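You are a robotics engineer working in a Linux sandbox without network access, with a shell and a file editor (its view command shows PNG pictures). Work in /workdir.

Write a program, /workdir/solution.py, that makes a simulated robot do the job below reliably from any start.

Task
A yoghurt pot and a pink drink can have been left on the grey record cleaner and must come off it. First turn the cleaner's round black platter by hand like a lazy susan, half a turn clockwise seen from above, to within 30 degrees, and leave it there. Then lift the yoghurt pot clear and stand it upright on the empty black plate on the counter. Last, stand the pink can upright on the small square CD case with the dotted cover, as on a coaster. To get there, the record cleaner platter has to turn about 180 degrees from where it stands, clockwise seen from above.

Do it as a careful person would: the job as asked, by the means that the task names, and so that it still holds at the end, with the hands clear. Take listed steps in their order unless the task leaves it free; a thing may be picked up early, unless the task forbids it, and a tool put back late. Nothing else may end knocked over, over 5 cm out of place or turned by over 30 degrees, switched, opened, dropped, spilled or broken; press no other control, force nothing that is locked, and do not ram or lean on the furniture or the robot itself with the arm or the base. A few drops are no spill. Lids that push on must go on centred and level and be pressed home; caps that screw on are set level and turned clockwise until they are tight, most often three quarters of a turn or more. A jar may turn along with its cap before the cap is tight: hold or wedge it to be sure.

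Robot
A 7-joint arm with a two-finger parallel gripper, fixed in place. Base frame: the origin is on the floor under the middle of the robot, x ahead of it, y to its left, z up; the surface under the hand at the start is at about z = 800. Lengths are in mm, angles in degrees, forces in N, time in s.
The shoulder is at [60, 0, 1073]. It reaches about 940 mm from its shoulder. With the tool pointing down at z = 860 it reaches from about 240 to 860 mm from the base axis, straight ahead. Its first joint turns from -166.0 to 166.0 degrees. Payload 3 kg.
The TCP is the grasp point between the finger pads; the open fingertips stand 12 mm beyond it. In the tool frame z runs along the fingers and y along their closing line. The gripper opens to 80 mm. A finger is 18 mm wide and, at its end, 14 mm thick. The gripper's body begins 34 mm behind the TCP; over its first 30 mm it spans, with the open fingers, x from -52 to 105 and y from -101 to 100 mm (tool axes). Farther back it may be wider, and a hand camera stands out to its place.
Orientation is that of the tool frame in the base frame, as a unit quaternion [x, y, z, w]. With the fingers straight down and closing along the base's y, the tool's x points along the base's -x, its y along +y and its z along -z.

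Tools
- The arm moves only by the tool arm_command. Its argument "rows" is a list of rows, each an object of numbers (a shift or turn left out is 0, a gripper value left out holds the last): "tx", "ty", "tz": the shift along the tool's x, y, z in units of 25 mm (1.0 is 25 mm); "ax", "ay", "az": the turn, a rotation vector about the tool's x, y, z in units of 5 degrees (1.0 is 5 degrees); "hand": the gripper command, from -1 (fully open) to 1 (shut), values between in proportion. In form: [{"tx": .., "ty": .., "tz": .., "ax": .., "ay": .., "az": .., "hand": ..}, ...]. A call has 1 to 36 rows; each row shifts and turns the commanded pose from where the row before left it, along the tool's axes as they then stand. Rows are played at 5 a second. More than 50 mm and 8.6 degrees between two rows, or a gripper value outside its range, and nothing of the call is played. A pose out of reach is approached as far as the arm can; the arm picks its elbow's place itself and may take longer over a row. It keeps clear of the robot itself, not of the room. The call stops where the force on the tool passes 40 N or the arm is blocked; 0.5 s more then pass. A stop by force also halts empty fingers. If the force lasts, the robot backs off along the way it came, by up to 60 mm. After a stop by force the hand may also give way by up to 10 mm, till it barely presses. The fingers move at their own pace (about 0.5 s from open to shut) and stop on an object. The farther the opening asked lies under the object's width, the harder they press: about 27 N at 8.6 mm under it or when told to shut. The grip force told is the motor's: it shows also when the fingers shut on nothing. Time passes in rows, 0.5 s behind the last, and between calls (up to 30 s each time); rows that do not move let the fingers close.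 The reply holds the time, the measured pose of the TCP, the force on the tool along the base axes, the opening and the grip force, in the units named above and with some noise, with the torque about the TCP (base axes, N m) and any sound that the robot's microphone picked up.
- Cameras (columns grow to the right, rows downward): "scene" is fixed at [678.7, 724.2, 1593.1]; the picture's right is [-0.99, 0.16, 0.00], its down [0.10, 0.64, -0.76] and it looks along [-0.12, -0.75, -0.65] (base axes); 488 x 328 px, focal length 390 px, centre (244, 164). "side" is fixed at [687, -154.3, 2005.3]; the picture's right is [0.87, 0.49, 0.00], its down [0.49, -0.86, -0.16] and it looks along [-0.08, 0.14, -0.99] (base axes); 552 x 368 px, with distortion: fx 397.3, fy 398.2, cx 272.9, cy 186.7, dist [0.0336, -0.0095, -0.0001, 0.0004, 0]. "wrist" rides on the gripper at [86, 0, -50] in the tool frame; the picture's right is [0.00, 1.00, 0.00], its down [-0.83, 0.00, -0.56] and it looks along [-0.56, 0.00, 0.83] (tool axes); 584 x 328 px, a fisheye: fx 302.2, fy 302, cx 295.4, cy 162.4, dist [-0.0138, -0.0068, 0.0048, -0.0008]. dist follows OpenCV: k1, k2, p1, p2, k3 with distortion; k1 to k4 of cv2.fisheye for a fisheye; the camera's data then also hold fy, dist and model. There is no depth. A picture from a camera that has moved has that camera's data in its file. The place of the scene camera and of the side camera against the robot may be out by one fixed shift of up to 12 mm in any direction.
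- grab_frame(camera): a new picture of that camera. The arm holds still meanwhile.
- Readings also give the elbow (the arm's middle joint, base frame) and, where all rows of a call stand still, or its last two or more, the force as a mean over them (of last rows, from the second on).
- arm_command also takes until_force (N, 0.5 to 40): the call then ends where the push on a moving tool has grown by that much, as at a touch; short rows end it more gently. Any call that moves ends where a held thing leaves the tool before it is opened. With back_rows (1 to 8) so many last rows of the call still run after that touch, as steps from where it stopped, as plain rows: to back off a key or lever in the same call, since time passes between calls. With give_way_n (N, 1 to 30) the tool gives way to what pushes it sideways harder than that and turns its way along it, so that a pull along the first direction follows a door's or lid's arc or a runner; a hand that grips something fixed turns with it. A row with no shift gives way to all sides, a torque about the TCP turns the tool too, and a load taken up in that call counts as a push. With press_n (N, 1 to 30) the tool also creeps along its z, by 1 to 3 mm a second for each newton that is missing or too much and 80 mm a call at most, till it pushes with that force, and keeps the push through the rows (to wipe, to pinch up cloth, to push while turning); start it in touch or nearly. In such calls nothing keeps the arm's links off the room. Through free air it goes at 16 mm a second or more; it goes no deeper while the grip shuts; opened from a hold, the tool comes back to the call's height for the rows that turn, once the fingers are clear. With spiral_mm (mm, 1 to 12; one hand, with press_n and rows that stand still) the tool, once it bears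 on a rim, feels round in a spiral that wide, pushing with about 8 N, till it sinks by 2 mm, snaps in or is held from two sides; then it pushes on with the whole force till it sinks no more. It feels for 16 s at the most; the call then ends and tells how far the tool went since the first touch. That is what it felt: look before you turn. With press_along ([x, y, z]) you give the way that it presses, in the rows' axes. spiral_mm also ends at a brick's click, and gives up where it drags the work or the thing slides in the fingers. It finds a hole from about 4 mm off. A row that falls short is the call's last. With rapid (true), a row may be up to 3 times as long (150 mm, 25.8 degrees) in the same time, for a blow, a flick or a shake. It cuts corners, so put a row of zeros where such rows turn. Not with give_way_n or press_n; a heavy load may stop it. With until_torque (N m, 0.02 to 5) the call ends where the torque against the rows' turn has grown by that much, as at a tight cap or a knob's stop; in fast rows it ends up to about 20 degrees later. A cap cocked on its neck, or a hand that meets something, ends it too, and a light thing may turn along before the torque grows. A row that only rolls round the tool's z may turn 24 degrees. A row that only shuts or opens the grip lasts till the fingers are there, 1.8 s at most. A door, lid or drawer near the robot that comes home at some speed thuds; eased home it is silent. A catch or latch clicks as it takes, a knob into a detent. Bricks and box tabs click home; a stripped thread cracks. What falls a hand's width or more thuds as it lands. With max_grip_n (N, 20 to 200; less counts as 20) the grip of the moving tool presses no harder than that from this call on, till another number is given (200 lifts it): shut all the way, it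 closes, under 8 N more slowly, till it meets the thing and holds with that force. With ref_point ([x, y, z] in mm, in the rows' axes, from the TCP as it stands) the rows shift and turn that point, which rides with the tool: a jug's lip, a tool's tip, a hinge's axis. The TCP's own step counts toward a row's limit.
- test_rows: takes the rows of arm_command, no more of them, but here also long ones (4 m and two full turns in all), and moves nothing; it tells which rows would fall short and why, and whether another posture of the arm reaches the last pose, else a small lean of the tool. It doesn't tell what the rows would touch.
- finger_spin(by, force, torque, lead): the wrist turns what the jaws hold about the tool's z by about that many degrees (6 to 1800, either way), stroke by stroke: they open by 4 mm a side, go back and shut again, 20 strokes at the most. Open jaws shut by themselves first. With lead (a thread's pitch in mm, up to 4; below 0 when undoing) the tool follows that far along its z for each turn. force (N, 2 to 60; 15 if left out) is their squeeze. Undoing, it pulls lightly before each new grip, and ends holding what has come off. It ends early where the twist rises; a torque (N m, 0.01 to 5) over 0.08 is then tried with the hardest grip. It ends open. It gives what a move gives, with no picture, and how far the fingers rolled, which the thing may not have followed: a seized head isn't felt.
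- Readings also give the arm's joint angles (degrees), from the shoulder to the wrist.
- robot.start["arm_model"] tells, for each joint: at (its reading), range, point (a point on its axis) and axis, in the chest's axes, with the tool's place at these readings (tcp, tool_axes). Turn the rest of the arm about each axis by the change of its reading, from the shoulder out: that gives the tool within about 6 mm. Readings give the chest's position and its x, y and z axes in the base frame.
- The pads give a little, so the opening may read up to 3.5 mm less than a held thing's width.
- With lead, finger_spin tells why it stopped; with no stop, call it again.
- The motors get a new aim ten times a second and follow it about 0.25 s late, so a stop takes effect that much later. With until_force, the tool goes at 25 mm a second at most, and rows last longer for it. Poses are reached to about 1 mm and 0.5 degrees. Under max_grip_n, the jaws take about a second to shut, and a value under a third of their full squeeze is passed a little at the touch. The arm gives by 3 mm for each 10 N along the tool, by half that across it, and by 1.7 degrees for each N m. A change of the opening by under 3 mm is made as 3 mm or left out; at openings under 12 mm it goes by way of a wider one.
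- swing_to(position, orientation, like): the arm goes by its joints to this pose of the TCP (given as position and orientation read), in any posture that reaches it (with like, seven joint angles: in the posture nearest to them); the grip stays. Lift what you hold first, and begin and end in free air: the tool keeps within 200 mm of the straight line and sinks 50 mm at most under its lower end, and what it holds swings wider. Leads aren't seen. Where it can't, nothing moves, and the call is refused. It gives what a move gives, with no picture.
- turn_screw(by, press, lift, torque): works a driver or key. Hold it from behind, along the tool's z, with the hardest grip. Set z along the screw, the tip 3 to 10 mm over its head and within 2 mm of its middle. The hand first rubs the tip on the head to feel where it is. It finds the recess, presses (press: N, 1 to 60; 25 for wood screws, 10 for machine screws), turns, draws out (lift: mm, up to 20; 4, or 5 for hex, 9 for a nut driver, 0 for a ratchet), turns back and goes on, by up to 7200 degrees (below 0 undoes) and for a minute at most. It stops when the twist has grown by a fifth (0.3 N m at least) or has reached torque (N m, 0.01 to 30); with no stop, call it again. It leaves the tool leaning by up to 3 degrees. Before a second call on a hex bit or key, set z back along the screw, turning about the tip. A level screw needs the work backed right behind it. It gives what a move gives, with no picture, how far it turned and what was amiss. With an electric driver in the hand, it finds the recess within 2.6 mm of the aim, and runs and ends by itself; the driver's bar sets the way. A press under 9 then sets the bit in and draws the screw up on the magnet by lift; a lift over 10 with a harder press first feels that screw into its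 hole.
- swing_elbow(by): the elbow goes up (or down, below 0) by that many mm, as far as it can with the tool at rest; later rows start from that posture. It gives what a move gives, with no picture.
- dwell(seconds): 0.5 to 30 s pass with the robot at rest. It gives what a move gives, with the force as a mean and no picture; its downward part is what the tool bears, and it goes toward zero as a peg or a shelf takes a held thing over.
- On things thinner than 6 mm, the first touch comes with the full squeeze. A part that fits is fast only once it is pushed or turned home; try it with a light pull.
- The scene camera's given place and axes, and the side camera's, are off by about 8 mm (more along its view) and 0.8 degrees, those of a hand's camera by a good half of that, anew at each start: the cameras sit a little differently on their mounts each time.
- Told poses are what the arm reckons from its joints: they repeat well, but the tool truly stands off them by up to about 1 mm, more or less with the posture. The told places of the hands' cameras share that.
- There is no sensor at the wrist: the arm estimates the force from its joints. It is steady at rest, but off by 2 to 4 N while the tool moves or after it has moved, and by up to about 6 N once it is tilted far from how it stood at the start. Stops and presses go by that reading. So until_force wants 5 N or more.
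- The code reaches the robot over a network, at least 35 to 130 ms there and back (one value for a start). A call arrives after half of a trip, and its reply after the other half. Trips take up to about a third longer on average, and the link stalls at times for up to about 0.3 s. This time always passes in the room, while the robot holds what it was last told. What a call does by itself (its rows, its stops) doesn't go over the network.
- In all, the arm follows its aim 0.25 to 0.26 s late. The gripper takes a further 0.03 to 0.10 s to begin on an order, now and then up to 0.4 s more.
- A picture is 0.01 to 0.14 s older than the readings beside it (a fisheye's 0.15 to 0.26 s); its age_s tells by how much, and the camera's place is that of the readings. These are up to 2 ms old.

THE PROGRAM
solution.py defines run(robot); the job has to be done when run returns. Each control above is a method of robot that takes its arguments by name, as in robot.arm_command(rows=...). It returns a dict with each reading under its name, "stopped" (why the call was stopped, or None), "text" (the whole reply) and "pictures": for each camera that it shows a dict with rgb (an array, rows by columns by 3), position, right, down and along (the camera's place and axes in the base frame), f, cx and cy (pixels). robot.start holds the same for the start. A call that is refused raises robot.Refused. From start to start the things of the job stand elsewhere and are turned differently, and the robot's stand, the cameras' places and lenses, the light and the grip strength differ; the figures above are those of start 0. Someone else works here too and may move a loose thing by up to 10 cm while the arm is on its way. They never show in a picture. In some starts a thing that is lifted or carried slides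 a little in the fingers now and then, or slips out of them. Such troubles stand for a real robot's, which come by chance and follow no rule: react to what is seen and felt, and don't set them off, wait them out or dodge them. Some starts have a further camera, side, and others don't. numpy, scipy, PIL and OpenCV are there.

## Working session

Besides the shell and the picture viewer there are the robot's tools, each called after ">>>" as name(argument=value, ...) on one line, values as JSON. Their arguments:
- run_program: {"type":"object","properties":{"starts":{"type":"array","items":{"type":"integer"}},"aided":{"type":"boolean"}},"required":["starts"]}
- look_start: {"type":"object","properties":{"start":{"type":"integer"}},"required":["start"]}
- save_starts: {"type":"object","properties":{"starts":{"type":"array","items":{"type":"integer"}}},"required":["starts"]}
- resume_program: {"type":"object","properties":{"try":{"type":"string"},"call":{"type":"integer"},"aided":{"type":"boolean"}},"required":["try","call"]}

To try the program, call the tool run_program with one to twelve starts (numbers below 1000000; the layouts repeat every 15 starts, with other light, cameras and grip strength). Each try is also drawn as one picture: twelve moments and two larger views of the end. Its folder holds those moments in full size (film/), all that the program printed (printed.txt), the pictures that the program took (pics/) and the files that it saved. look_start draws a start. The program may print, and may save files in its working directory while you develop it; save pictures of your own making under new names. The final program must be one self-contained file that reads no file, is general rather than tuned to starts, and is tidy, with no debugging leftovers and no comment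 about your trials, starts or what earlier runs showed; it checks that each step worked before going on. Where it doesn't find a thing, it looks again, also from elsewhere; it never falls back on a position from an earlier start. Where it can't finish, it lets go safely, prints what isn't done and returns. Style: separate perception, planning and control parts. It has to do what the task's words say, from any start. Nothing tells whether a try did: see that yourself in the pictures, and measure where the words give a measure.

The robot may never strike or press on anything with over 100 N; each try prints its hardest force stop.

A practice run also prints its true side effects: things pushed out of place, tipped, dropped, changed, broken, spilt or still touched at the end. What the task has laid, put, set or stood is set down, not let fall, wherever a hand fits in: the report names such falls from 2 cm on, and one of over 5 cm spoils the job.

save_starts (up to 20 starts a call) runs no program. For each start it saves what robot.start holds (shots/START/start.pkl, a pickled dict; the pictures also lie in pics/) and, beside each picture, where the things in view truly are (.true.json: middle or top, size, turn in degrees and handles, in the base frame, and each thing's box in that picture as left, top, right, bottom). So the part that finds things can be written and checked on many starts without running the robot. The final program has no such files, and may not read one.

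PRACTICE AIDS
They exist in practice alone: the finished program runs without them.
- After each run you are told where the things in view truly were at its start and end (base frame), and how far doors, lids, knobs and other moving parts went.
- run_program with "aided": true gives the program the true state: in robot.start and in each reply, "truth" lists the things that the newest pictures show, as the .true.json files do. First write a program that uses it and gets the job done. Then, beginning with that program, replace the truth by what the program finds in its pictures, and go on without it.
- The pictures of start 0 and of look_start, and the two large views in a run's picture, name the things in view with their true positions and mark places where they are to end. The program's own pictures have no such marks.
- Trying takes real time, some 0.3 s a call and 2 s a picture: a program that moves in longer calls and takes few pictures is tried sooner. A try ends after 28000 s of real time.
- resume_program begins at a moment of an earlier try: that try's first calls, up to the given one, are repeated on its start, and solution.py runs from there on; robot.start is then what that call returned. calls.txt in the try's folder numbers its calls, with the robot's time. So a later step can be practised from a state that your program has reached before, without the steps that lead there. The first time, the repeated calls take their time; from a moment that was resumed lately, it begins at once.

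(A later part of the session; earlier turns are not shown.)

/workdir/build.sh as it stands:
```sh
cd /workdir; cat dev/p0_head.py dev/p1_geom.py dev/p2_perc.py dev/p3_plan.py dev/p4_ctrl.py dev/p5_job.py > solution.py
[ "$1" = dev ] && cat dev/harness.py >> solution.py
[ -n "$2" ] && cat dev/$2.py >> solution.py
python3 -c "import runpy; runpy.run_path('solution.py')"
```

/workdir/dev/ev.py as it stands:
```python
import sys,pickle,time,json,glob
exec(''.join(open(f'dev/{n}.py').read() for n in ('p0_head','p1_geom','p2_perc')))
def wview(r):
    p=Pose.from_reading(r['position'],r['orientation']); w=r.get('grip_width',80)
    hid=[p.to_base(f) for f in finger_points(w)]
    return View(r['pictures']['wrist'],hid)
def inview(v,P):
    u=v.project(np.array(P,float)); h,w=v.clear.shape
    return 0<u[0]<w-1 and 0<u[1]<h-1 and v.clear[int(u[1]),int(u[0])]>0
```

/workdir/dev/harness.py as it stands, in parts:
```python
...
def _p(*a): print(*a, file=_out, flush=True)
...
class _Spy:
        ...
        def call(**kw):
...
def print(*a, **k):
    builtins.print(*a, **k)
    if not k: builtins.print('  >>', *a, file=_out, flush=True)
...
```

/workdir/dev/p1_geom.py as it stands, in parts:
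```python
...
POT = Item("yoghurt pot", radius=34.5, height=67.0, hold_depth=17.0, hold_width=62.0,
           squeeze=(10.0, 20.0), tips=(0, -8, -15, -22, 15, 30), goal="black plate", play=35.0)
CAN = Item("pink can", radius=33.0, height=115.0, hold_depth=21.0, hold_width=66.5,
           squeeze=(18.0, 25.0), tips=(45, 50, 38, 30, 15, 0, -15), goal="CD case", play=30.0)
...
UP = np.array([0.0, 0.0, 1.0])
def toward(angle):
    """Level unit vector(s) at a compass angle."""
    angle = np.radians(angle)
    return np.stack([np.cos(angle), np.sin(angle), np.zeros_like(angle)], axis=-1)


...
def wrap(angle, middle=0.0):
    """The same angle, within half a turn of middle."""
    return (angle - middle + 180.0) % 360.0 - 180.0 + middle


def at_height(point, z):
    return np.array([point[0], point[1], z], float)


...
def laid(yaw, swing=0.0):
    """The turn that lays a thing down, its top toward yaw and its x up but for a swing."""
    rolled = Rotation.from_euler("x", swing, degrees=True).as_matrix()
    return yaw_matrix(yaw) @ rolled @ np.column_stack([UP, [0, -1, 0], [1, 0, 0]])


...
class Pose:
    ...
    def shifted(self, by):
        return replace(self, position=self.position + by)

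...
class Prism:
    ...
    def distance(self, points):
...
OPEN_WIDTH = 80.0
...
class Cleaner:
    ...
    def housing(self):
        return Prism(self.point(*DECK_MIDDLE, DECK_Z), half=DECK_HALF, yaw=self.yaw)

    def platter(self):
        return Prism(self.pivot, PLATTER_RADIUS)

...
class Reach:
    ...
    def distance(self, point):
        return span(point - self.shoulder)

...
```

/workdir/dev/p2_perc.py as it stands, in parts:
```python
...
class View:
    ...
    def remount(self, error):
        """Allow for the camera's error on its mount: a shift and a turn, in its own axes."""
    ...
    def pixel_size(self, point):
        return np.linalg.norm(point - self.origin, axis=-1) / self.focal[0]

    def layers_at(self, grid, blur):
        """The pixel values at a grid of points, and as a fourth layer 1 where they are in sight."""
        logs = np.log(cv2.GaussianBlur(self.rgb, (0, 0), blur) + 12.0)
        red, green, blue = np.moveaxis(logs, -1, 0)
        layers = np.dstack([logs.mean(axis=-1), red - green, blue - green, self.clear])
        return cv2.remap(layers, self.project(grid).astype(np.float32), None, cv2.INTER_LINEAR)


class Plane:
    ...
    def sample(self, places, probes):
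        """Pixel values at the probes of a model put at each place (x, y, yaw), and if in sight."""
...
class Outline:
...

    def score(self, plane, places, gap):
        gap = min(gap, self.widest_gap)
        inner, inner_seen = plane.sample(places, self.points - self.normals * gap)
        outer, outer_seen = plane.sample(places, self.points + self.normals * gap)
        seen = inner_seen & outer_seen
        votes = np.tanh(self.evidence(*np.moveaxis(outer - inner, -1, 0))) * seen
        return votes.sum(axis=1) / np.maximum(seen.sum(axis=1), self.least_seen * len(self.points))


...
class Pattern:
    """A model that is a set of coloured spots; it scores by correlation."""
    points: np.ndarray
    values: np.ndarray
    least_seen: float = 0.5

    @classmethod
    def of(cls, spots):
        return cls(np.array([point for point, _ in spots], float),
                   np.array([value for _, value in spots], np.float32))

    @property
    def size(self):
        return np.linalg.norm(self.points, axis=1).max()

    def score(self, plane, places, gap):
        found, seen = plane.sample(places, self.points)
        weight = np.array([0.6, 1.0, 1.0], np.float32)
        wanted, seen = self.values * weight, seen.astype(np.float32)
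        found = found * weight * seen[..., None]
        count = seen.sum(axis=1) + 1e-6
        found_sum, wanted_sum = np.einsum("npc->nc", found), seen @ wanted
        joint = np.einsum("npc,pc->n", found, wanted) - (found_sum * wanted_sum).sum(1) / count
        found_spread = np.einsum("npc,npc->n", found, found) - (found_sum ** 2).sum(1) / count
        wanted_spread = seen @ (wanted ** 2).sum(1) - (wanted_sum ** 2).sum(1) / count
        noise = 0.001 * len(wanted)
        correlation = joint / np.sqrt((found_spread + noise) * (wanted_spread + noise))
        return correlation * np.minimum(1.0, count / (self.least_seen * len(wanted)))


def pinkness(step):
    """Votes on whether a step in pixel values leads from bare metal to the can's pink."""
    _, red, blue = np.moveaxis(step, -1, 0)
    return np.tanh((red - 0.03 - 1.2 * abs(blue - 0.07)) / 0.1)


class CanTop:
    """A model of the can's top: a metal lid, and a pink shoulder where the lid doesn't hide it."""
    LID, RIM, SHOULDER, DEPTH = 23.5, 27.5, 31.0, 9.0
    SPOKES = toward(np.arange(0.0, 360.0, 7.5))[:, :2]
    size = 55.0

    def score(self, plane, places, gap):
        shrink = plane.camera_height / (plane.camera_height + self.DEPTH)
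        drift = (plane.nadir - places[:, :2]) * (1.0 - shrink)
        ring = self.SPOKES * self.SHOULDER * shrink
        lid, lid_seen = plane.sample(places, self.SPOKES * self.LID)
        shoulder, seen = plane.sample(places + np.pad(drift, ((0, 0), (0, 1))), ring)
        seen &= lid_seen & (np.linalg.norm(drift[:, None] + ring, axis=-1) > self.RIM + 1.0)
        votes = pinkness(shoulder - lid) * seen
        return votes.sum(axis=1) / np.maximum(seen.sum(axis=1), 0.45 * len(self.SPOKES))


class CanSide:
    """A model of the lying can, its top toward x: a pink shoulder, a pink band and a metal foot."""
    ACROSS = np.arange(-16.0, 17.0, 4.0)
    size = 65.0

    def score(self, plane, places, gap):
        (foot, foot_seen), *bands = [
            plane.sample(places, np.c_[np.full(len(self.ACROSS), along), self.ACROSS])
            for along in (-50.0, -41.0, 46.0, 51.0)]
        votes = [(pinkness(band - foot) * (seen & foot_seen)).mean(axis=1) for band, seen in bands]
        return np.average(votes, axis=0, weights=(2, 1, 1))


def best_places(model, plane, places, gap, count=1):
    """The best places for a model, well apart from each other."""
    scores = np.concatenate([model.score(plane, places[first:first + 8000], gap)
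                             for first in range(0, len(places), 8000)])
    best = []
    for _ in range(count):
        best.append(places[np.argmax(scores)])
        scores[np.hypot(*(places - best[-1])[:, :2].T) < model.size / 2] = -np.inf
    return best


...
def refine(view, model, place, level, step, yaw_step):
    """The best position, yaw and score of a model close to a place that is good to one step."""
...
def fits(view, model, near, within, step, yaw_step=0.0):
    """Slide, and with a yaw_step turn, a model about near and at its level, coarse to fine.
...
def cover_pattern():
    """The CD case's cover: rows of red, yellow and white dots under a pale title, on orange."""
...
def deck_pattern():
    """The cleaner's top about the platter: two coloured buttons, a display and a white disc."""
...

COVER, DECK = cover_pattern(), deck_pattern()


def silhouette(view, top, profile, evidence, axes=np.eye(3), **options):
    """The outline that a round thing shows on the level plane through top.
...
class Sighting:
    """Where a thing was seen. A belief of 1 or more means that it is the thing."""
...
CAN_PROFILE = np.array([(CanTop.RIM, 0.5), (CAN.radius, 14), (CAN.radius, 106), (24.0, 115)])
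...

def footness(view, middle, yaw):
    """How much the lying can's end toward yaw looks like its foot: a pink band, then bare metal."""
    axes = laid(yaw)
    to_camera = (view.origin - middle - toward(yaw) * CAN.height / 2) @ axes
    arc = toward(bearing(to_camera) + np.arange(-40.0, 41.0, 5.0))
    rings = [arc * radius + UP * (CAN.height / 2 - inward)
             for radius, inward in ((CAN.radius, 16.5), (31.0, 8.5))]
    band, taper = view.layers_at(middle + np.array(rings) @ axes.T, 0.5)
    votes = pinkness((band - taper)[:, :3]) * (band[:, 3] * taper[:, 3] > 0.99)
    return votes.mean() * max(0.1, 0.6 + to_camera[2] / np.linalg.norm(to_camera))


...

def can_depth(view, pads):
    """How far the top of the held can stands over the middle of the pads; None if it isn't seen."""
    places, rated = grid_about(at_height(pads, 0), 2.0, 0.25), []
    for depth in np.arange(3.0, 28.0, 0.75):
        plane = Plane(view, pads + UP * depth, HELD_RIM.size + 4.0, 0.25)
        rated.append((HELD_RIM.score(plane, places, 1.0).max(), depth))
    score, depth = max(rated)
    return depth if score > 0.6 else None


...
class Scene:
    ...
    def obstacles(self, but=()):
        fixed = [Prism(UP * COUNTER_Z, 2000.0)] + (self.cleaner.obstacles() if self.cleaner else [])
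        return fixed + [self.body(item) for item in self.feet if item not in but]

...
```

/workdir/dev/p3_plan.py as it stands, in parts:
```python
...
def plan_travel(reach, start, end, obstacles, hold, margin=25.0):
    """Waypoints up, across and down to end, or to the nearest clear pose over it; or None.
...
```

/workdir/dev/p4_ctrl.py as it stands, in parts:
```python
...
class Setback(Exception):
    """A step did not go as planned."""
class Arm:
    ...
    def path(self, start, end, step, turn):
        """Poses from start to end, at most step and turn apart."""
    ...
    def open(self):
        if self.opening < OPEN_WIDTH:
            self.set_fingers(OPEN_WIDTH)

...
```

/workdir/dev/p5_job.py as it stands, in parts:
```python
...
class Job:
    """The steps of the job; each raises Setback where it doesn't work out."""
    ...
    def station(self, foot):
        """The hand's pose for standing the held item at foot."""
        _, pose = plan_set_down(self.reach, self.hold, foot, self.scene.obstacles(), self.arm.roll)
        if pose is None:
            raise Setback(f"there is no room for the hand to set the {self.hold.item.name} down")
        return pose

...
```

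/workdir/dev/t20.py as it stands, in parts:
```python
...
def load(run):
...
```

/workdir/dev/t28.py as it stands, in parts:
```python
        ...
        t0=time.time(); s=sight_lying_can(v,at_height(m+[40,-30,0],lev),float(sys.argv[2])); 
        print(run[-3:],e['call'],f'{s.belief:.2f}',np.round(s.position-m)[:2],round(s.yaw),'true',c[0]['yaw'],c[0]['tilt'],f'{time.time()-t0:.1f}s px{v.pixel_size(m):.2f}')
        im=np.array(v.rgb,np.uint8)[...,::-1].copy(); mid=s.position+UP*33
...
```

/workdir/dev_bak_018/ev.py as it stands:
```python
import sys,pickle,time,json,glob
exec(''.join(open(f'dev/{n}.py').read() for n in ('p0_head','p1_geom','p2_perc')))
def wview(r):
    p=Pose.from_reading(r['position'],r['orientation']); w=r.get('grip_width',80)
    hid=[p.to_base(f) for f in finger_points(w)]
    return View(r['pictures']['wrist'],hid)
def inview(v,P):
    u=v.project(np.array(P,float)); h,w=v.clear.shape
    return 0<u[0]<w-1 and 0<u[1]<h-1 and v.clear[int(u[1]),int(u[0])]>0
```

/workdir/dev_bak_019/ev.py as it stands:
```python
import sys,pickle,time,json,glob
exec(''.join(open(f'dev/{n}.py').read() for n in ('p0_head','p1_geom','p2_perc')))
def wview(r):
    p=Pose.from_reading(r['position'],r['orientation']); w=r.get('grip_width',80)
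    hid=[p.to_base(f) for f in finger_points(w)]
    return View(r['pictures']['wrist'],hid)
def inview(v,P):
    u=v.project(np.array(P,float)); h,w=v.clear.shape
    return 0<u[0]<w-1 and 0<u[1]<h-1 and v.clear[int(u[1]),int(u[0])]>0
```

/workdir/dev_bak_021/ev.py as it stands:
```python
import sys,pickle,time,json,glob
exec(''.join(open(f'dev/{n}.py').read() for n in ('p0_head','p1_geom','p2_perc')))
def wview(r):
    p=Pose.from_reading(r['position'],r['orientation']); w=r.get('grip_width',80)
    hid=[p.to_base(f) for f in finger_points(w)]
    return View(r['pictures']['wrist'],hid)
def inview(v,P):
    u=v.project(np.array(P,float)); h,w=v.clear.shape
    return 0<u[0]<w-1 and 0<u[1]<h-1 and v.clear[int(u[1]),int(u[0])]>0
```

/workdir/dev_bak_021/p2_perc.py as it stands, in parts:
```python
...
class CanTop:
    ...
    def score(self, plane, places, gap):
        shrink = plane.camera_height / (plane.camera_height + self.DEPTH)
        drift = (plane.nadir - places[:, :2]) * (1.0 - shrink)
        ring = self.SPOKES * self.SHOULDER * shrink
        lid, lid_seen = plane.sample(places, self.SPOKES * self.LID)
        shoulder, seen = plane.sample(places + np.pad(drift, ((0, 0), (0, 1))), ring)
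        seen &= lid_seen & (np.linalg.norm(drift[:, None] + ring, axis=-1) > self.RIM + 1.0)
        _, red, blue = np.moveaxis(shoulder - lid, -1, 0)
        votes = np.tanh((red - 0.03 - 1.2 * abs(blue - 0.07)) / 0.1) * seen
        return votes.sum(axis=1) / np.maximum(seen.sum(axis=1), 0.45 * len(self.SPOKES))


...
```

View /workdir/v/a.png

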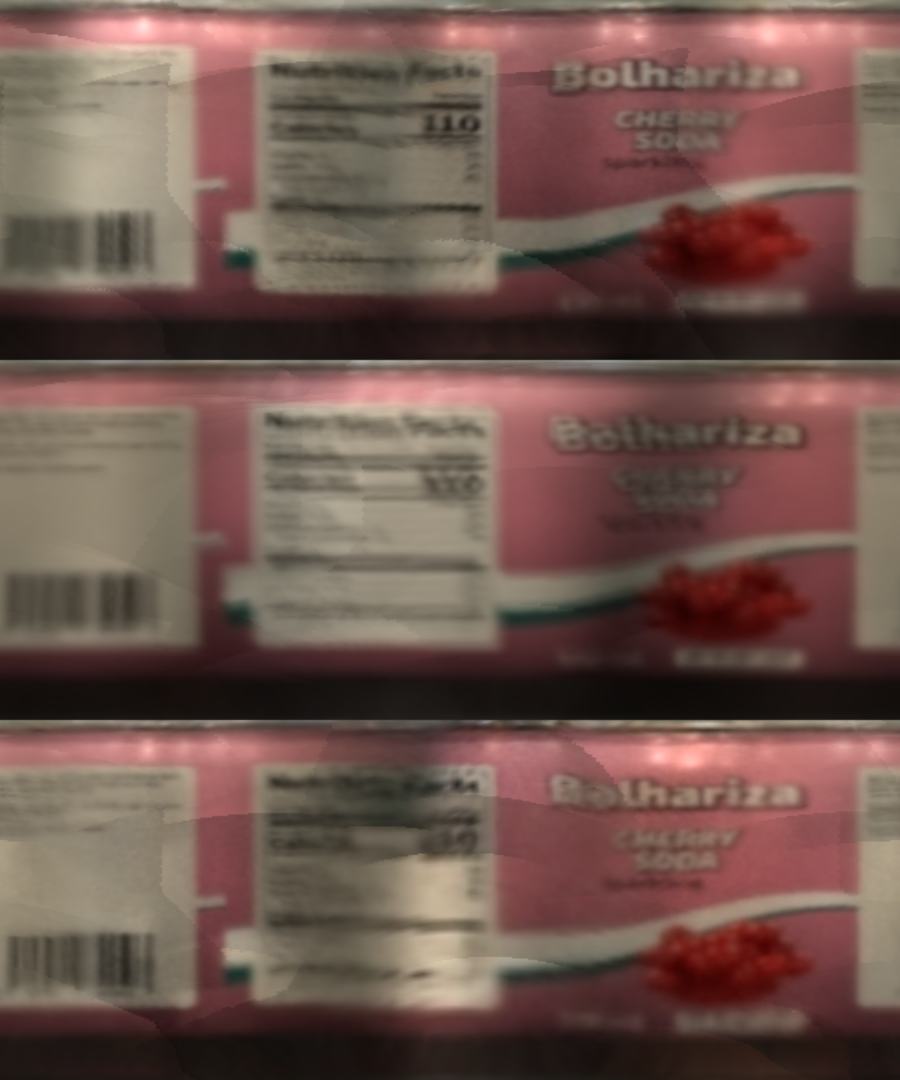

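```bash
cd /workdir && python3 dev/t32.py 'runs/0[12][189]_start[234]??' && cat > dev/t33.py <<'EOF'
import numpy as np, cv2
im=np.load('dev/label.npy')   # rows: depth -2.. step .5 ; cols .8 deg
L=np.log(im+12); lay=np.dstack([L.mean(-1),L[...,0]-L[...,1],L[...,2]-L[...,1]])
dep=np.arange(11.,104,7.); cols=np.arange(48)*7.5
big=cv2.blur(np.hstack([lay]*3),(9,12))[:,450:900]
S=np.array([[big[int((d+2)*2),int(round(c/.8))] for c in cols] for d in dep])
pink=np.median(S[S[...,1]>.35],0); print(pink); S-=pink
pal={'.':(0,0,0),'#':(.35,-.42,-.27),'=':(0,-.42,-.25),'+':(.12,-.22,-.13),'o':(-.65,.75,-.1),'~':(-.4,-.55,-.1),':':(-.35,0,0)}
P=np.array(list(pal.values())); keys=list(pal)
for _ in range(3):
    idx=(((S[:,:,None]-P)*[.6,1,1])**2).sum(-1).argmin(-1)
    for k in range(len(P)):
        if (idx==k).any(): P[k]=S[idx==k].mean(0)
for k,p in zip(keys,P): print(k,np.round(p,2),(idx==keys.index(k)).sum())
for d,r in zip(dep,idx): print('"'+''.join(keys[i] for i in r)+'",',d)
EOF
python3 dev/t33.py
```

```text
[4.29094746e+00 4.38117453e-01 3.22077273e-03]
. [ 0.03 -0.01 -0.01] 167
# [ 0.38 -0.36 -0.13] 256
= [ 0.06 -0.35 -0.11] 70
+ [ 0.4  -0.1  -0.04] 76
o [-0.69  0.63 -0.08] 22
~ [-0.41 -0.31 -0.08] 10
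: [-0.58 -0.03  0.  ] 71
"++++++++++++++++++++++++++++++++++++++++++++++++", 11.0
"###########+.+#=###########+++++.......+++++++##", 18.0
"###########..+#############+..+========++++...##", 25.0
"###########...#====####===#...................##", 32.0
"###########...#==#=####===#.......=====.......##", 39.0
"###########...#############........===........##", 46.0
"###########...#############...................##", 53.0
"###########+..#############...........++########", 60.0
"###########..+#====#####==#......===.++.......##", 67.0
"#========##.+###################===:ooooooo...##", 74.0
"=========##.==#############===~~~~:ooooooooo..##", 81.0
"#===##==###::~#############=::::::::oooooo....##", 88.0
"...........:::.............:::::::::::......::..", 95.0
"::::::::::::::::::::::::::::::::::::::~~~~~:::::", 102.0
```

```bash
cd /workdir && python3 - <<'EOF'
p='dev/p2_perc.py'; s=open(p).read()
s=s.replace('''    def score(self, plane, places, gap):
        found, seen = plane.sample(places, self.points)
        weight''','''    def score(self, plane, places, gap):
        return self.match(*plane.sample(places, self.points))

    def match(self, found, seen):
        weight''')
a=s.index('def pinkness'); b=s.index('class CanTop')
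s=s[:a]+s[b:]
s=s.replace('''        votes = pinkness(shoulder - lid) * seen
''','''        _, red, blue = np.moveaxis(shoulder - lid, -1, 0)
        votes = np.tanh((red - 0.03 - 1.2 * abs(blue - 0.07)) / 0.1) * seen
''')
a=s.index('class CanSide'); b=s.index('def best_places')
s=s[:a]+'''class CanSide:
    """A model of the can as it lies along x: a pink band at each end of its label."""
    ACROSS = np.arange(-16.0, 17.0, 4.0)
    size = 70.0

    def score(self, plane, places, gap):
        def across(x):
            return plane.sample(places, np.c_[np.full(len(self.ACROSS), x), self.ACROSS])

        votes = []
        for end in (-1.0, 1.0):
            (band, seen), (beyond, seen_too) = across(end * 46.0), across(end * 66.0)
            pinker = (band - beyond)[..., 1:].sum(axis=-1)
            votes.append((np.tanh((pinker - 0.1) / 0.3) * (seen & seen_too)).mean(axis=1))
        return np.minimum(*votes)


'''+s[b:]
s=s.replace('''COVER, DECK = cover_pattern(), deck_pattern()
''','''def label_pattern():
    """The can's label, unrolled: two white panels with print, and cherries under a wave."""
    colours = {".": (0, 0, 0), ":": (-0.3, 0, 0), "#": (0.4, -0.38, -0.13),
               "=": (0.06, -0.35, -0.11), "o": (-0.6, 0.63, -0.08), "~": (-0.4, -0.5, -0.08)}
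    rows = ("................................................",
            "###########...#=======#####...................##",
            "###########...#############...============....##",
            "###########...#====####===#...................##",
            "###########...#==#=####===#.......=====.......##",
            "###########...#############........===........##",
            "###########...#############...................##",
            "###########...#############.............########",
            "###########...#===========#......===..........##",
            "#========##..###################===:ooooooo...##",
            "#========##.==#############===~~~~:ooooooooo..##",
            "#===##==###::~#############=::::::::oooooo::::##",
            "::::::::::::::::::::::::::::::::::::::::::::::::")
    spots = [(toward(7.5 * column) * CAN.radius + UP * (45.5 - 7.3 * line), colours[mark])
             for line, row in enumerate(rows) for column, mark in enumerate(row)]
    return replace(Pattern.of(spots), least_seen=0.25)


COVER, DECK, LABEL = cover_pattern(), deck_pattern(), label_pattern()
''')
a=s.index('def footness'); b=s.index('def can_depth')
s=s[:a]+'''def label_match(view, middle, yaw):
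    """How well the label fits a can that lies with its top toward yaw, however it has rolled."""
    rolls = np.arange(0.0, 360.0, 5.0)
    surface = np.array([LABEL.points @ laid(yaw, roll).T for roll in rolls])
    outward = np.array([(LABEL.points * [1, 1, 0]) @ laid(yaw, roll).T for roll in rolls])
    to_camera = view.origin - middle
    facing = outward @ to_camera > 0.5 * CAN.radius * np.linalg.norm(to_camera)
    layers = view.layers_at(middle + surface, 2.0 / view.pixel_size(middle))
    return float(LABEL.match(layers[..., :3], facing & (layers[..., 3] > 0.99)).max())


def sight_lying_can(view, near, within):
    """The point under the can's middle, if it lies on near's level; the yaw is toward its top."""
    sightings = []
    for ridge, yaw, _ in fits(view, CanSide(), near + UP * 63.0, within, 4.0, 10.0):
        middle = at_height(ridge, near[2] + CAN.radius)
        for step in (8.0, 3.0):
            outline = silhouette(view, middle, CAN_PROFILE - [0, CAN.height / 2],
                                 lambda light, red, blue: np.linalg.norm(
                                     [light / 0.8, red / 0.25, blue / 0.25], axis=0),
                                 laid(yaw), widest_gap=4.0)
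            middle, turn, edge = refine(view, outline, at_height(middle, 0), middle[2], step, step)
            yaw += turn
        label, yaw = max((label_match(view, middle, end), end) for end in (yaw, yaw + 180.0))
        sightings.append(Sighting(at_height(middle, near[2]), min(label / 0.55, edge / 0.6), yaw))
    return max(sightings, key=lambda sighting: sighting.belief)


'''+s[b:]
open(p,'w').write(s)
p='dev/t28.py'; s=open(p).read()
s=s.replace("round(s.yaw),'true'","round(s.yaw)%360,[round(label_match(v,s.position+UP*33,s.yaw+k),2) for k in (0,180)],'true'")
open(p,'w').write(s)
EOF
bash build.sh && python3 dev/t28.py runs/021_start401 140
```

```text
401 141 0.91 [ 2. -2.] 136 [0.5, 0.42] true 33.0 84 1.1s px1.10
401 143 1.02 [ 1. -0.] 135 [0.56, 0.49] true 33.0 84 1.2s px1.04
401 145 1.02 [ 7. -0.] 319 [0.56, 0.55] true 33.0 84 1.1s px1.19
401 147 0.84 [ 6. -4.] 136 [0.46, 0.34] true 33.0 84 1.1s px1.19
401 149 1.25 [6. 1.] 319 [0.69, 0.56] true 33.0 84 1.0s px2.05
401 151 1.21 [4. 2.] 318 [0.67, 0.51] true 33.0 84 1.0s px2.48
401 153 1.28 [6. 7.] 316 [0.74, 0.52] true 33.0 84 1.0s px2.37
```

```bash
cd /workdir && cat > dev/t34.py <<'EOF'
import re
exec(open('dev/ev.py').read())
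tiles=[]
def rgb(l):
    g=l[...,0]-(l[...,1]+l[...,2])/3; return np.clip(np.exp(np.dstack([g+l[...,2],g,g+l[...,1]]))*1.2-12,0,255).astype(np.uint8)
for run in sorted(glob.glob(sys.argv[1])):
    L=pickle.load(open(run+'/log.pkl','rb'))
    err=np.array(re.findall(r'mount \[(.*?)\]',open(run+'/trace.txt').read())[-1].split(),float)
    for e in L[1:]:
        c=[t for t in e['truth'] if t['name']=='drink can']
        if 'wrist' not in e['pictures'] or not c or c[0]['tilt']<60 or c[0]['centre'][2]<800 or 55<e['grip_width']<70: continue
        view=wview(e).remount(err); m=np.array(c[0]['centre'])
        if not inview(view,m): continue
        s=sight_lying_can(view,at_height(m,800),20.); middle=s.position+UP*33
        y0=s.yaw if abs(wrap(s.yaw-312))<90 else s.yaw+180
        row=[]
        for yaw in (y0,y0+180):
            rolls = np.arange(0.0, 360.0, 5.0)
            surface = np.array([LABEL.points @ laid(yaw, roll).T for roll in rolls])
            outward = np.array([(LABEL.points * [1, 1, 0]) @ laid(yaw, roll).T for roll in rolls])
            to_camera = view.origin - middle
            facing = outward @ to_camera > 0.5 * CAN.radius * np.linalg.norm(to_camera)
            layers = view.layers_at(middle + surface, 2.0 / view.pixel_size(middle))
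            sc=LABEL.match(layers[..., :3], facing & (layers[..., 3] > 0.99)); k=sc.argmax()
            a=rgb(layers[k,:,:3].reshape(13,48,3))*facing[k].reshape(13,48,1)
            row.append(cv2.resize(a,None,fx=9,fy=9,interpolation=0))
        tiles.append(np.hstack(row))
mod=cv2.resize(rgb(LABEL.values.reshape(13,48,3)+[4.3,.44,0]),None,fx=9,fy=9,interpolation=0)
cv2.imwrite('v/a.png',np.vstack([np.hstack([mod,mod])]+tiles))
EOF
python3 dev/t34.py runs/021_start401
```

```text
(no output)
```

View /workdir/v/a.png

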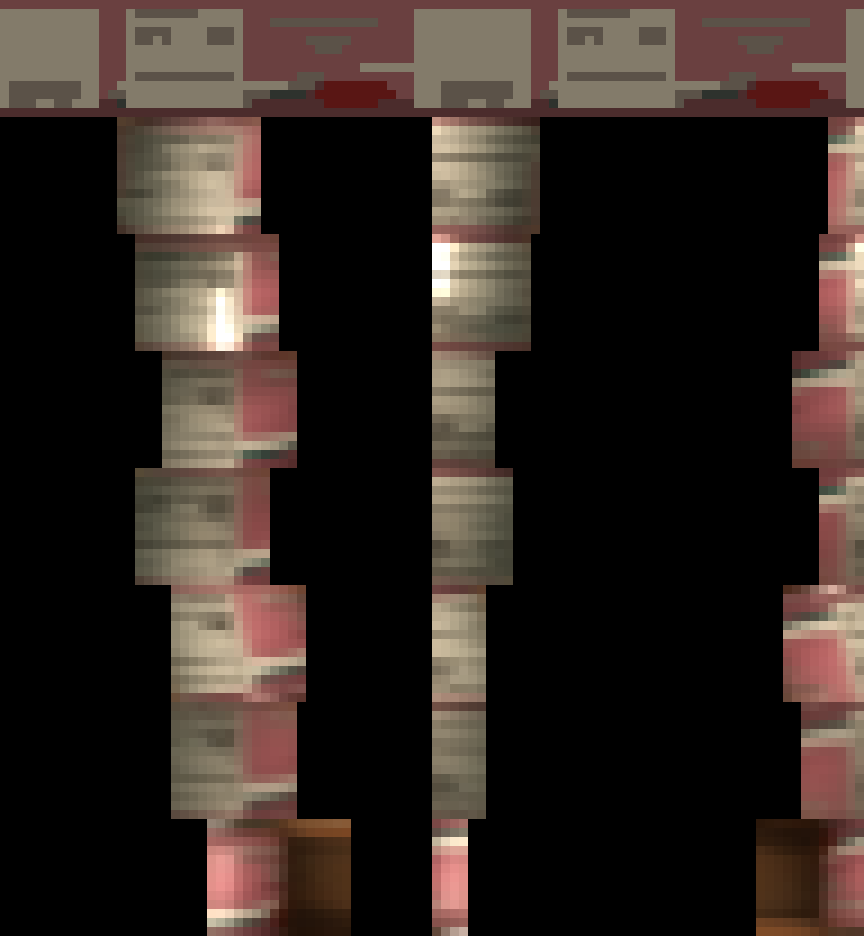

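```bash
cd /workdir && python3 - <<'EOF'
p='dev/p2_perc.py'; s=open(p).read()
s=s.replace('''    least_seen: float = 0.5

    @classmethod
    def of(cls, spots):
        return cls(np.array([point for point, _ in spots], float),
                   np.array([value for _, value in spots], np.float32))
''','''    least_seen: float = 0.5
    light_weight: float = 0.6

    @classmethod
    def of(cls, spots, **options):
        return cls(np.array([point for point, _ in spots], float),
                   np.array([value for _, value in spots], np.float32), **options)
''')
s=s.replace("weight = np.array([0.6, 1.0, 1.0], np.float32)","weight = np.array([self.light_weight, 1.0, 1.0], np.float32)")
s=s.replace("return replace(Pattern.of(spots), least_seen=0.25)","return Pattern.of(spots, least_seen=0.25, light_weight=0.25)")
a=s.index('def label_match'); b=s.index('def sight_lying_can')
s=s[:a]+'''def label_match(view, middle, yaw):
    """How well the label fits a can that lies with its top toward yaw, however it has rolled."""
    tried = list(itertools.product(np.arange(0.0, 360.0, 5.0), (-5.0, -2.5, 0.0, 2.5, 5.0)))
    surface = np.array([(LABEL.points + UP * shift) @ laid(yaw, roll).T for roll, shift in tried])
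    to_camera = view.origin - middle
    across = to_camera - toward(yaw) * (to_camera @ toward(yaw))
    facing = surface @ across > 0.45 * CAN.radius * np.linalg.norm(across)
    layers = view.layers_at(middle + surface, 2.0 / view.pixel_size(middle))
    return float(LABEL.match(layers[..., :3], facing & (layers[..., 3] > 0.99)).max())


'''+s[b:]
open(p,'w').write(s)
EOF
cat > dev/drop.py <<'EOF'

# ---- development: the fingers open during the carry, to practise taking up a fallen can ----
_rng3, _plain_put, _drops = np.random.default_rng(), Job.put, []
def _put(self):
    if self.hold.item is CAN and not _drops:
        _drops.append(1); arm, sc = self.arm, self.scene
        pose = self.station(sc.goals[CAN])
        way = plan_travel(self.reach, arm.pose, pose.shifted(UP * 130 - toward(pose.heading) * 100), sc.obstacles(), self.hold)
        poses = []
        for a, b in zip((arm.pose,) + way, way): poses += arm.path(a, b, 42.0, 7.5)
        ok = [i for i, p in enumerate(poses[:-3]) if sc.cleaner.housing().distance(at_height(p.position, 850)) > 30]
        k = min(int(_rng3.choice(ok[:max(1, len(ok) - 4)])), 33); rows = arm.rows(poses[:k + 2])
        for r in rows[k:]: r['hand'] = -1.0
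        _p('  ## drop at row', k, 'of', len(poses)); arm.call(arm.robot.arm_command, rows=rows); arm.opening = OPEN_WIDTH
        raise Setback('practice drop')
    return _plain_put(self)
Job.put = _put
def _quick(self): self.platter.turned = 180.0
def _transfer(self, item, plain=Job.transfer):
    if item is CAN: return plain(self, item)
    self.placed[POT] = True
Job.turn_platter, Job.transfer = _quick, _transfer
_is_placed = Job.is_placed
Job.is_placed = lambda self, item: True if item is POT else _is_placed(self, item)
EOF
bash build.sh && python3 dev/t28.py runs/021_start401 140; bash build.sh dev drop
```

```text
401 141 1.31 [ 2. -2.] 316 [0.74, 0.62] true 33.0 84 1.2s px1.10
401 143 1.32 [ 1. -0.] 315 [0.78, 0.66] true 33.0 84 1.2s px1.04
401 145 1.37 [ 7. -0.] 319 [0.8, 0.56] true 33.0 84 1.1s px1.19
401 147 1.31 [ 6. -4.] 316 [0.72, 0.61] true 33.0 84 1.0s px1.19
401 149 1.41 [6. 1.] 319 [0.8, 0.58] true 33.0 84 1.0s px2.05
401 151 1.21 [4. 2.] 318 [0.72, 0.58] true 33.0 84 1.0s px2.48
401 153 1.28 [6. 7.] 316 [0.77, 0.53] true 33.0 84 0.9s px2.37
```

>>> run_program(starts=[401,402,403,404,405,406], aided=true)

```text
start 401: the program ran to its end; ended at 195 s after 52 calls; force stops 0; side effects: soda can tipped; soda can on the floor; soda can was dropped, not set down; picture: runs/026_start401/film.png
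truly, at the start (base frame, mm): record cleaner platter middle [374.0, 713.0, 924.0], turned to -0.0 degrees (shut 0.0, open 360.0); yoghurt pot middle [398.0, 767.0, 966.0], turned -17.0 degrees; side plate middle [246.0, 304.0, 810.0], turned -131.0 degrees; drink can middle [345.0, 665.0, 989.0], turned -150.0 degrees; compact disc case middle [878.0, 255.0, 805.0], turned 43.0 degrees; velvet record brush middle [35.0, 530.0, 816.0], turned 125.0 degrees; record cleaner vacuum button middle [340.0, 509.0, 913.0], slid to -0.0 (shut 0.0, open 2.0); record cleaner fluid button middle [368.0, 481.0, 913.0], slid to -0.0 (shut 0.0, open 2.0)
truly, at the end (base frame, mm): record cleaner platter middle [374.0, 713.0, 924.0], turned to -0.9 degrees (shut 0.0, open 360.0); yoghurt pot middle [397.0, 767.0, 966.0], turned -16.0 degrees; side plate middle [246.0, 304.0, 810.0], turned -131.0 degrees; drink can middle [753.0, -371.0, 33.0], turned -128.0 degrees; compact disc case middle [878.0, 255.0, 805.0], turned 43.0 degrees; reel recorder power button middle [148.0, -559.0, 923.0], slid to -0.0 (shut 0.0, open 2.0); reel recorder speed knob middle [114.0, -595.0, 930.0], turned to 0.0 degrees (shut 0.0, open 60.0)
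truly, parts that move: record cleaner platter turns from 0 (shut) to 360 (open) degrees: -0 at the start, -0.9 to -0 on the way, -0.9 at the end; record cleaner vacuum button slides from 0 (shut) to 2 (open) mm: -0 at the start, -0 to -0 on the way, -0 at the end; record cleaner fluid button slides from 0 (shut) to 2 (open) mm: -0 at the start, -0 to -0 on the way, -0 at the end; record cleaner turn button slides from 0 (shut) to 2 (open) mm: -0 at the start, -0 to -0 on the way, -0 at the end; record cleaner power button slides from 0 (shut) to 2 (open) mm: -0 at the start, -0 to -0 on the way, -0 at the end; record cleaner suction arm turns from 0 (shut) to 50 (open) degrees: 0 at the start, 0 to 0 on the way, 0 at the end; record cleaner velvet lips slides from 0 (shut) to 4 (open) mm: -0 at the start, -0 to -0 on the way, -0 at the end; disc polisher lid turns from 0 (shut) to 105 (open) degrees: -0 at the start, -0 to -0 on the way, -0 at the end
Setback: practice drop.
Setback: the pink can is not where it was.
Setback: the pink can was not found.
Not done: stand the pink can on the CD case.

start 402: the program ran to its end; ended at 244 s after 88 calls; force stops 0; side effects: soda can was dropped, not set down; drink can was let fall 16 cm into its place; picture: runs/026_start402/film.png
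truly, at the start (base frame, mm): record cleaner platter middle [338.0, 748.0, 924.0], turned to -0.0 degrees (shut 0.0, open 360.0); yoghurt pot middle [418.0, 807.0, 966.0], turned 120.0 degrees; side plate middle [228.0, 346.0, 810.0], turned 139.0 degrees; drink can middle [271.0, 736.0, 989.0], turned -52.0 degrees; compact disc case middle [738.0, 228.0, 805.0], turned -13.0 degrees; record cleaner power button middle [389.0, 460.0, 913.0], slid to -0.0 (shut 0.0, open 2.0); record cleaner turn button middle [361.0, 488.0, 913.0], slid to -0.0 (shut 0.0, open 2.0); record cleaner fluid button middle [332.0, 516.0, 913.0], slid to -0.0 (shut 0.0, open 2.0); disc polisher crank middle [500.0, 266.0, 850.0], turned to 0.0 degrees (shut 0.0, open 360.0); record cleaner vacuum button middle [304.0, 544.0, 913.0], slid to -0.0 (shut 0.0, open 2.0); record cleaner velvet lips middle [471.0, 563.0, 935.0], slid to -0.0 (shut 0.0, open 4.0); disc polisher middle [552.0, 325.0, 820.0], turned -45.0 degrees
truly, at the end (base frame, mm): record cleaner platter middle [338.0, 748.0, 924.0], turned to 0.5 degrees (shut 0.0, open 360.0); yoghurt pot middle [418.0, 806.0, 966.0], turned 119.0 degrees; side plate middle [228.0, 346.0, 810.0], turned 139.0 degrees; drink can middle [578.0, 428.0, 902.0], turned -87.0 degrees; compact disc case middle [738.0, 228.0, 805.0], turned -13.0 degrees; record cleaner power button middle [389.0, 460.0, 913.0], slid to -0.0 (shut 0.0, open 2.0); record cleaner turn button middle [361.0, 488.0, 913.0], slid to -0.0 (shut 0.0, open 2.0); record cleaner velvet lips middle [471.0, 563.0, 935.0], slid to -0.0 (shut 0.0, open 4.0); record cleaner fluid button middle [332.0, 516.0, 913.0], slid to -0.0 (shut 0.0, open 2.0); disc polisher crank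 middle [500.0, 266.0, 850.0], turned to -0.0 degrees (shut 0.0, open 360.0); record cleaner suction arm middle [516.0, 608.0, 948.0], turned to 0.0 degrees (shut 0.0, open 50.0); disc polisher lid middle [586.0, 360.0, 842.0], turned to -0.0 degrees (shut 0.0, open 105.0); record cleaner vacuum button middle [304.0, 544.0, 913.0], slid to -0.0 (shut 0.0, open 2.0); disc polisher middle [552.0, 325.0, 820.0], turned -45.0 degrees
truly, parts that move: record cleaner platter turns from 0 (shut) to 360 (open) degrees: -0 at the start, -0 to 0.7 on the way, 0.5 at the end; record cleaner power button slides from 0 (shut) to 2 (open) mm: -0 at the start, -0 to -0 on the way, -0 at the end; record cleaner turn button slides from 0 (shut) to 2 (open) mm: -0 at the start, -0 to -0 on the way, -0 at the end; record cleaner fluid button slides from 0 (shut) to 2 (open) mm: -0 at the start, -0 to -0 on the way, -0 at the end; disc polisher crank turns from 0 (shut) to 360 (open) degrees: 0 at the start, 0 to 0 on the way, -0 at the end; record cleaner vacuum button slides from 0 (shut) to 2 (open) mm: -0 at the start, -0 to -0 on the way, -0 at the end; record cleaner velvet lips slides from 0 (shut) to 4 (open) mm: -0 at the start, -0 to -0 on the way, -0 at the end; record cleaner suction arm turns from 0 (shut) to 50 (open) degrees: 0 at the start, 0 to 0 on the way, 0 at the end
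Setback: practice drop.
Setback: the pink can is not where it was.
Setback: the pink can is not where it was.
Setback: the pink can is not where it was.
Setback: the pink can is not where it was.
Setback: the pink can is not where it was.
Setback: the pink can is not where it was.
Setback: the pink can is not where it was.
Setback: the pink can is not where it was.
Setback: the pink can is not where it was.
Setback: the pink can could not be stood on the CD case.
Not done: stand the pink can on the CD case.

start 403: the program ran to its end; ended at 308 s after 106 calls; force stops 0; side effects: soda can tipped; soda can was dropped, not set down; drink can was let fall 22 cm into its place; picture: runs/026_start403/film.png
truly, at the start (base frame, mm): record cleaner platter middle [409.0, 607.0, 924.0], turned to 0.0 degrees (shut 0.0, open 360.0); yoghurt pot middle [372.0, 689.0, 966.0], turned 111.0 degrees; side plate middle [361.0, 163.0, 810.0], turned 45.0 degrees; drink can middle [400.0, 563.0, 989.0], turned -48.0 degrees; compact disc case middle [916.0, 195.0, 805.0], turned -37.0 degrees; record cleaner vacuum button middle [375.0, 403.0, 913.0], slid to -0.0 (shut 0.0, open 2.0); record cleaner fluid button middle [403.0, 375.0, 913.0], slid to -0.0 (shut 0.0, open 2.0); record cleaner turn button middle [431.0, 346.0, 913.0], slid to -0.0 (shut 0.0, open 2.0); record cleaner power button middle [460.0, 318.0, 913.0], slid to -0.0 (shut 0.0, open 2.0); record cleaner velvet lips middle [542.0, 421.0, 935.0], slid to -0.0 (shut 0.0, open 4.0); record cleaner suction arm middle [587.0, 466.0, 948.0], turned to 0.0 degrees (shut 0.0, open 50.0)
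truly, at the end (base frame, mm): record cleaner platter middle [409.0, 607.0, 924.0], turned to 0.5 degrees (shut 0.0, open 360.0); yoghurt pot middle [373.0, 689.0, 966.0], turned 111.0 degrees; side plate middle [361.0, 163.0, 810.0], turned 45.0 degrees; drink can middle [939.0, 200.0, 843.0], turned -101.0 degrees; compact disc case middle [916.0, 195.0, 805.0], turned -37.0 degrees; disc polisher lid middle [657.0, 218.0, 842.0], turned to -0.0 degrees (shut 0.0, open 105.0); disc polisher middle [622.0, 184.0, 820.0], turned -45.0 degrees; disc polisher crank middle [571.0, 125.0, 850.0], turned to 0.0 degrees (shut 0.0, open 360.0)
truly, parts that move: record cleaner platter turns from 0 (shut) to 360 (open) degrees: 0 at the start, 0 to 0.5 on the way, 0.5 at the end; record cleaner vacuum button slides from 0 (shut) to 2 (open) mm: -0 at the start, -0 to -0 on the way, -0 at the end; record cleaner fluid button slides from 0 (shut) to 2 (open) mm: -0 at the start, -0 to -0 on the way, -0 at the end; record cleaner turn button slides from 0 (shut) to 2 (open) mm: -0 at the start, -0 to -0 on the way, -0 at the end; record cleaner power button slides from 0 (shut) to 2 (open) mm: -0 at the start, -0 to -0 on the way, -0 at the end; record cleaner velvet lips slides from 0 (shut) to 4 (open) mm: -0 at the start, -0 to -0 on the way, -0 at the end; record cleaner suction arm turns from 0 (shut) to 50 (open) degrees: 0 at the start, 0 to 0 on the way, 0 at the end; disc polisher lid turns from 0 (shut) to 105 (open) degrees: -0 at the start, -0 to -0 on the way, -0 at the end
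Setback: practice drop.
Setback: the pink can can't be reached.
Setback: the pink can can't be reached.
Setback: the pink can can't be reached.
Setback: the pink can can't be reached.
Setback: the pink can can't be reached.
Setback: the pink can can't be reached.
Setback: the pink can can't be reached.
Setback: the pink can can't be reached.
Setback: the pink can can't be reached.
Setback: the pink can could not be stood on the CD case.
Not done: stand the pink can on the CD case.

start 404: the program ran to its end; ended at 317 s after 114 calls; force stops 0; side effects: soda can tipped; soda can was dropped, not set down; yoghurt cup was dragged, not carried; drink can was let fall 22 cm into its place; picture: runs/026_start404/film.png
truly, at the start (base frame, mm): record cleaner platter middle [338.0, 748.0, 924.0], turned to -0.0 degrees (shut 0.0, open 360.0); yoghurt pot middle [403.0, 768.0, 966.0], turned -68.0 degrees; side plate middle [187.0, 363.0, 810.0], turned -142.0 degrees; drink can middle [326.0, 689.0, 989.0], turned -42.0 degrees; compact disc case middle [805.0, 225.0, 805.0], turned -141.0 degrees; disc polisher crank middle [500.0, 266.0, 850.0], turned to 0.0 degrees (shut 0.0, open 360.0); record cleaner power button middle [389.0, 460.0, 913.0], slid to -0.0 (shut 0.0, open 2.0); disc polisher lid middle [586.0, 360.0, 842.0], turned to -0.0 degrees (shut 0.0, open 105.0); disc polisher middle [552.0, 325.0, 820.0], turned -45.0 degrees; record cleaner turn button middle [361.0, 488.0, 913.0], slid to -0.0 (shut 0.0, open 2.0)
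truly, at the end (base frame, mm): record cleaner platter middle [338.0, 748.0, 924.0], turned to -205.3 degrees (shut 0.0, open 360.0); yoghurt pot middle [288.0, 702.0, 966.0], turned 138.0 degrees; side plate middle [187.0, 363.0, 810.0], turned -142.0 degrees; drink can middle [604.0, 102.0, 834.0], turned 129.0 degrees; compact disc case middle [805.0, 225.0, 805.0], turned -141.0 degrees; disc middle [578.0, 42.0, 801.0], turned 32.0 degrees; disc polisher crank middle [500.0, 266.0, 850.0], turned to 0.0 degrees (shut 0.0, open 360.0)
truly, parts that move: record cleaner platter turns from 0 (shut) to 360 (open) degrees: -0 at the start, -207.7 to -0 on the way, -205.3 at the end; disc polisher crank turns from 0 (shut) to 360 (open) degrees: 0 at the start, 0 to 0 on the way, 0 at the end; record cleaner power button slides from 0 (shut) to 2 (open) mm: -0 at the start, -0 to -0 on the way, -0 at the end; disc polisher lid turns from 0 (shut) to 105 (open) degrees: -0 at the start, -0 to -0 on the way, -0 at the end; record cleaner turn button slides from 0 (shut) to 2 (open) mm: -0 at the start, -0 to -0 on the way, -0 at the end; record cleaner vacuum button slides from 0 (shut) to 2 (open) mm: -0 at the start, -0 to -0 on the way, -0 at the end; record cleaner fluid button slides from 0 (shut) to 2 (open) mm: -0 at the start, -0 to -0 on the way, -0 at the end; record cleaner velvet lips slides from 0 (shut) to 4 (open) mm: -0 at the start, -0 to -0 on the way, -0 at the end
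Setback: the pink can is not where it was.
Setback: practice drop.
Setback: the arm was stopped (stopped in row 30: the held thing left the tool; the commanded pose is now the measured one).
Setback: the pink can is not where it was.
Setback: the pink can is not where it was.
Setback: the pink can can't be reached.
Setback: the pink can is not where it was.
Setback: the pink can is not where it was.
Setback: the pink can is not where it was.
Setback: the pink can is not where it was.
Setback: the pink can could not be stood on the CD case.
Not done: stand the pink can on the CD case.

start 405: the program ran to its end; ended at 877 s after 205 calls; force stops 0; side effects: soda can tipped; soda can was dropped, not set down; drink can was let fall 20 cm into its place; picture: runs/026_start405/film.png
truly, at the start (base frame, mm): record cleaner platter middle [768.0, 290.0, 924.0], turned to -0.0 degrees (shut 0.0, open 360.0); yoghurt pot middle [795.0, 314.0, 966.0], turned 90.0 degrees; side plate middle [418.0, 166.0, 810.0], turned -175.0 degrees; drink can middle [682.0, 283.0, 989.0], turned 21.0 degrees; compact disc case middle [614.0, -391.0, 805.0], turned -122.0 degrees; disc polisher crank middle [542.0, -165.0, 850.0], turned to 0.0 degrees (shut 0.0, open 360.0); record cleaner power button middle [600.0, 50.0, 913.0], slid to -0.0 (shut 0.0, open 2.0); record cleaner turn button middle [600.0, 90.0, 913.0], slid to -0.0 (shut 0.0, open 2.0); record cleaner fluid button middle [600.0, 130.0, 913.0], slid to -0.0 (shut 0.0, open 2.0); disc polisher middle [620.0, -160.0, 820.0], turned -90.0 degrees
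truly, at the end (base frame, mm): record cleaner platter middle [768.0, 290.0, 924.0], turned to -0.5 degrees (shut 0.0, open 360.0); yoghurt pot middle [795.0, 314.0, 966.0], turned 90.0 degrees; side plate middle [418.0, 166.0, 810.0], turned -175.0 degrees; drink can middle [717.0, -45.0, 855.0], turned -2.0 degrees; compact disc case middle [614.0, -391.0, 805.0], turned -122.0 degrees
truly, parts that move: record cleaner platter turns from 0 (shut) to 360 (open) degrees: -0 at the start, -0.5 to -0 on the way, -0.5 at the end; disc polisher crank turns from 0 (shut) to 360 (open) degrees: 0 at the start, 0 to 0 on the way, -0 at the end; record cleaner power button slides from 0 (shut) to 2 (open) mm: -0 at the start, -0 to -0 on the way, -0 at the end; record cleaner turn button slides from 0 (shut) to 2 (open) mm: -0 at the start, -0 to -0 on the way, -0 at the end; record cleaner fluid button slides from 0 (shut) to 2 (open) mm: -0 at the start, -0 to -0 on the way, -0 at the end; record cleaner vacuum button slides from 0 (shut) to 2 (open) mm: -0 at the start, -0 to -0 on the way, -0 at the end; record cleaner suction arm turns from 0 (shut) to 50 (open) degrees: 0 at the start, 0 to 0 on the way, 0 at the end; record cleaner velvet lips slides from 0 (shut) to 4 (open) mm: -0 at the start, -0 to -0 on the way, -0 at the end
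Setback: practice drop.
Setback: the pink can can't be reached.
Setback: the pink can can't be reached.
Setback: the pink can can't be reached.
Setback: the pink can can't be reached.
Setback: the pink can can't be reached.
Setback: the pink can can't be reached.
Setback: the pink can can't be reached.
Setback: the pink can can't be reached.
Setback: the pink can can't be reached.
Setback: the pink can could not be stood on the CD case.
Not done: stand the pink can on the CD case.

start 406: the program ran to its end; ended at 286 s after 106 calls; force stops 0; side effects: soda can tipped; soda can was dropped, not set down; drink can was let fall 20 cm into its place; picture: runs/026_start406/film.png
truly, at the start (base frame, mm): record cleaner platter middle [718.0, 290.0, 924.0], turned to -0.0 degrees (shut 0.0, open 360.0); yoghurt pot middle [778.0, 342.0, 966.0], turned -160.0 degrees; side plate middle [371.0, 55.0, 810.0], turned 87.0 degrees; drink can middle [675.0, 325.0, 989.0], turned -96.0 degrees; compact disc case middle [812.0, -301.0, 805.0], turned -164.0 degrees; record cleaner vacuum button middle [550.0, 170.0, 913.0], slid to -0.0 (shut 0.0, open 2.0); record cleaner fluid button middle [550.0, 130.0, 913.0], slid to -0.0 (shut 0.0, open 2.0); record cleaner turn button middle [550.0, 90.0, 913.0], slid to -0.0 (shut 0.0, open 2.0); record cleaner power button middle [550.0, 50.0, 913.0], slid to -0.0 (shut 0.0, open 2.0); record cleaner velvet lips middle [681.0, 65.0, 935.0], slid to -0.0 (shut 0.0, open 4.0)
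truly, at the end (base frame, mm): record cleaner platter middle [718.0, 290.0, 924.0], turned to -0.1 degrees (shut 0.0, open 360.0); yoghurt pot middle [778.0, 342.0, 966.0], turned -159.0 degrees; side plate middle [371.0, 55.0, 810.0], turned 87.0 degrees; drink can middle [742.0, -38.0, 833.0], turned -125.0 degrees; compact disc case middle [812.0, -301.0, 805.0], turned -164.0 degrees; record cleaner suction arm middle [745.0, 65.0, 948.0], turned to 0.0 degrees (shut 0.0, open 50.0); record cleaner velvet lips middle [681.0, 65.0, 935.0], slid to -0.0 (shut 0.0, open 4.0); record cleaner power button middle [550.0, 50.0, 913.0], slid to -0.0 (shut 0.0, open 2.0); record cleaner turn button middle [550.0, 90.0, 913.0], slid to -0.0 (shut 0.0, open 2.0); record cleaner fluid button middle [550.0, 130.0, 913.0], slid to -0.0 (shut 0.0, open 2.0); disc polisher lid middle [618.0, -160.0, 842.0], turned to -0.0 degrees (shut 0.0, open 105.0); disc polisher middle [570.0, -160.0, 820.0], turned -90.0 degrees; disc polisher crank middle [492.0, -166.0, 850.0], turned to 0.0 degrees (shut 0.0, open 360.0); record cleaner middle [700.0, 240.0, 867.0], turned -90.0 degrees; record cleaner plug middle [969.0, 190.0, 940.0], turned -90.0 degrees
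truly, parts that move: record cleaner platter turns from 0 (shut) to 360 (open) degrees: -0 at the start, -0.1 to -0 on the way, -0.1 at the end; record cleaner vacuum button slides from 0 (shut) to 2 (open) mm: -0 at the start, -0 to -0 on the way, -0 at the end; record cleaner fluid button slides from 0 (shut) to 2 (open) mm: -0 at the start, -0 to -0 on the way, -0 at the end; record cleaner turn button slides from 0 (shut) to 2 (open) mm: -0 at the start, -0 to -0 on the way, -0 at the end; record cleaner power button slides from 0 (shut) to 2 (open) mm: -0 at the start, -0 to -0 on the way, -0 at the end; record cleaner velvet lips slides from 0 (shut) to 4 (open) mm: -0 at the start, -0 to -0 on the way, -0 at the end; record cleaner suction arm turns from 0 (shut) to 50 (open) degrees: 0 at the start, 0 to 0 on the way, 0 at the end; disc polisher lid turns from 0 (shut) to 105 (open) degrees: -0 at the start, -0 to -0 on the way, -0 at the end
Setback: practice drop.
Setback: the pink can can't be reached.
Setback: the pink can can't be reached.
Setback: the pink can can't be reached.
Setback: the pink can can't be reached.
Setback: the pink can can't be reached.
Setback: the pink can can't be reached.
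Setback: the pink can can't be reached.
Setback: the pink can can't be reached.
Setback: the pink can can't be reached.
Setback: the pink can could not be stood on the CD case.
Not done: stand the pink can on the CD case.
```

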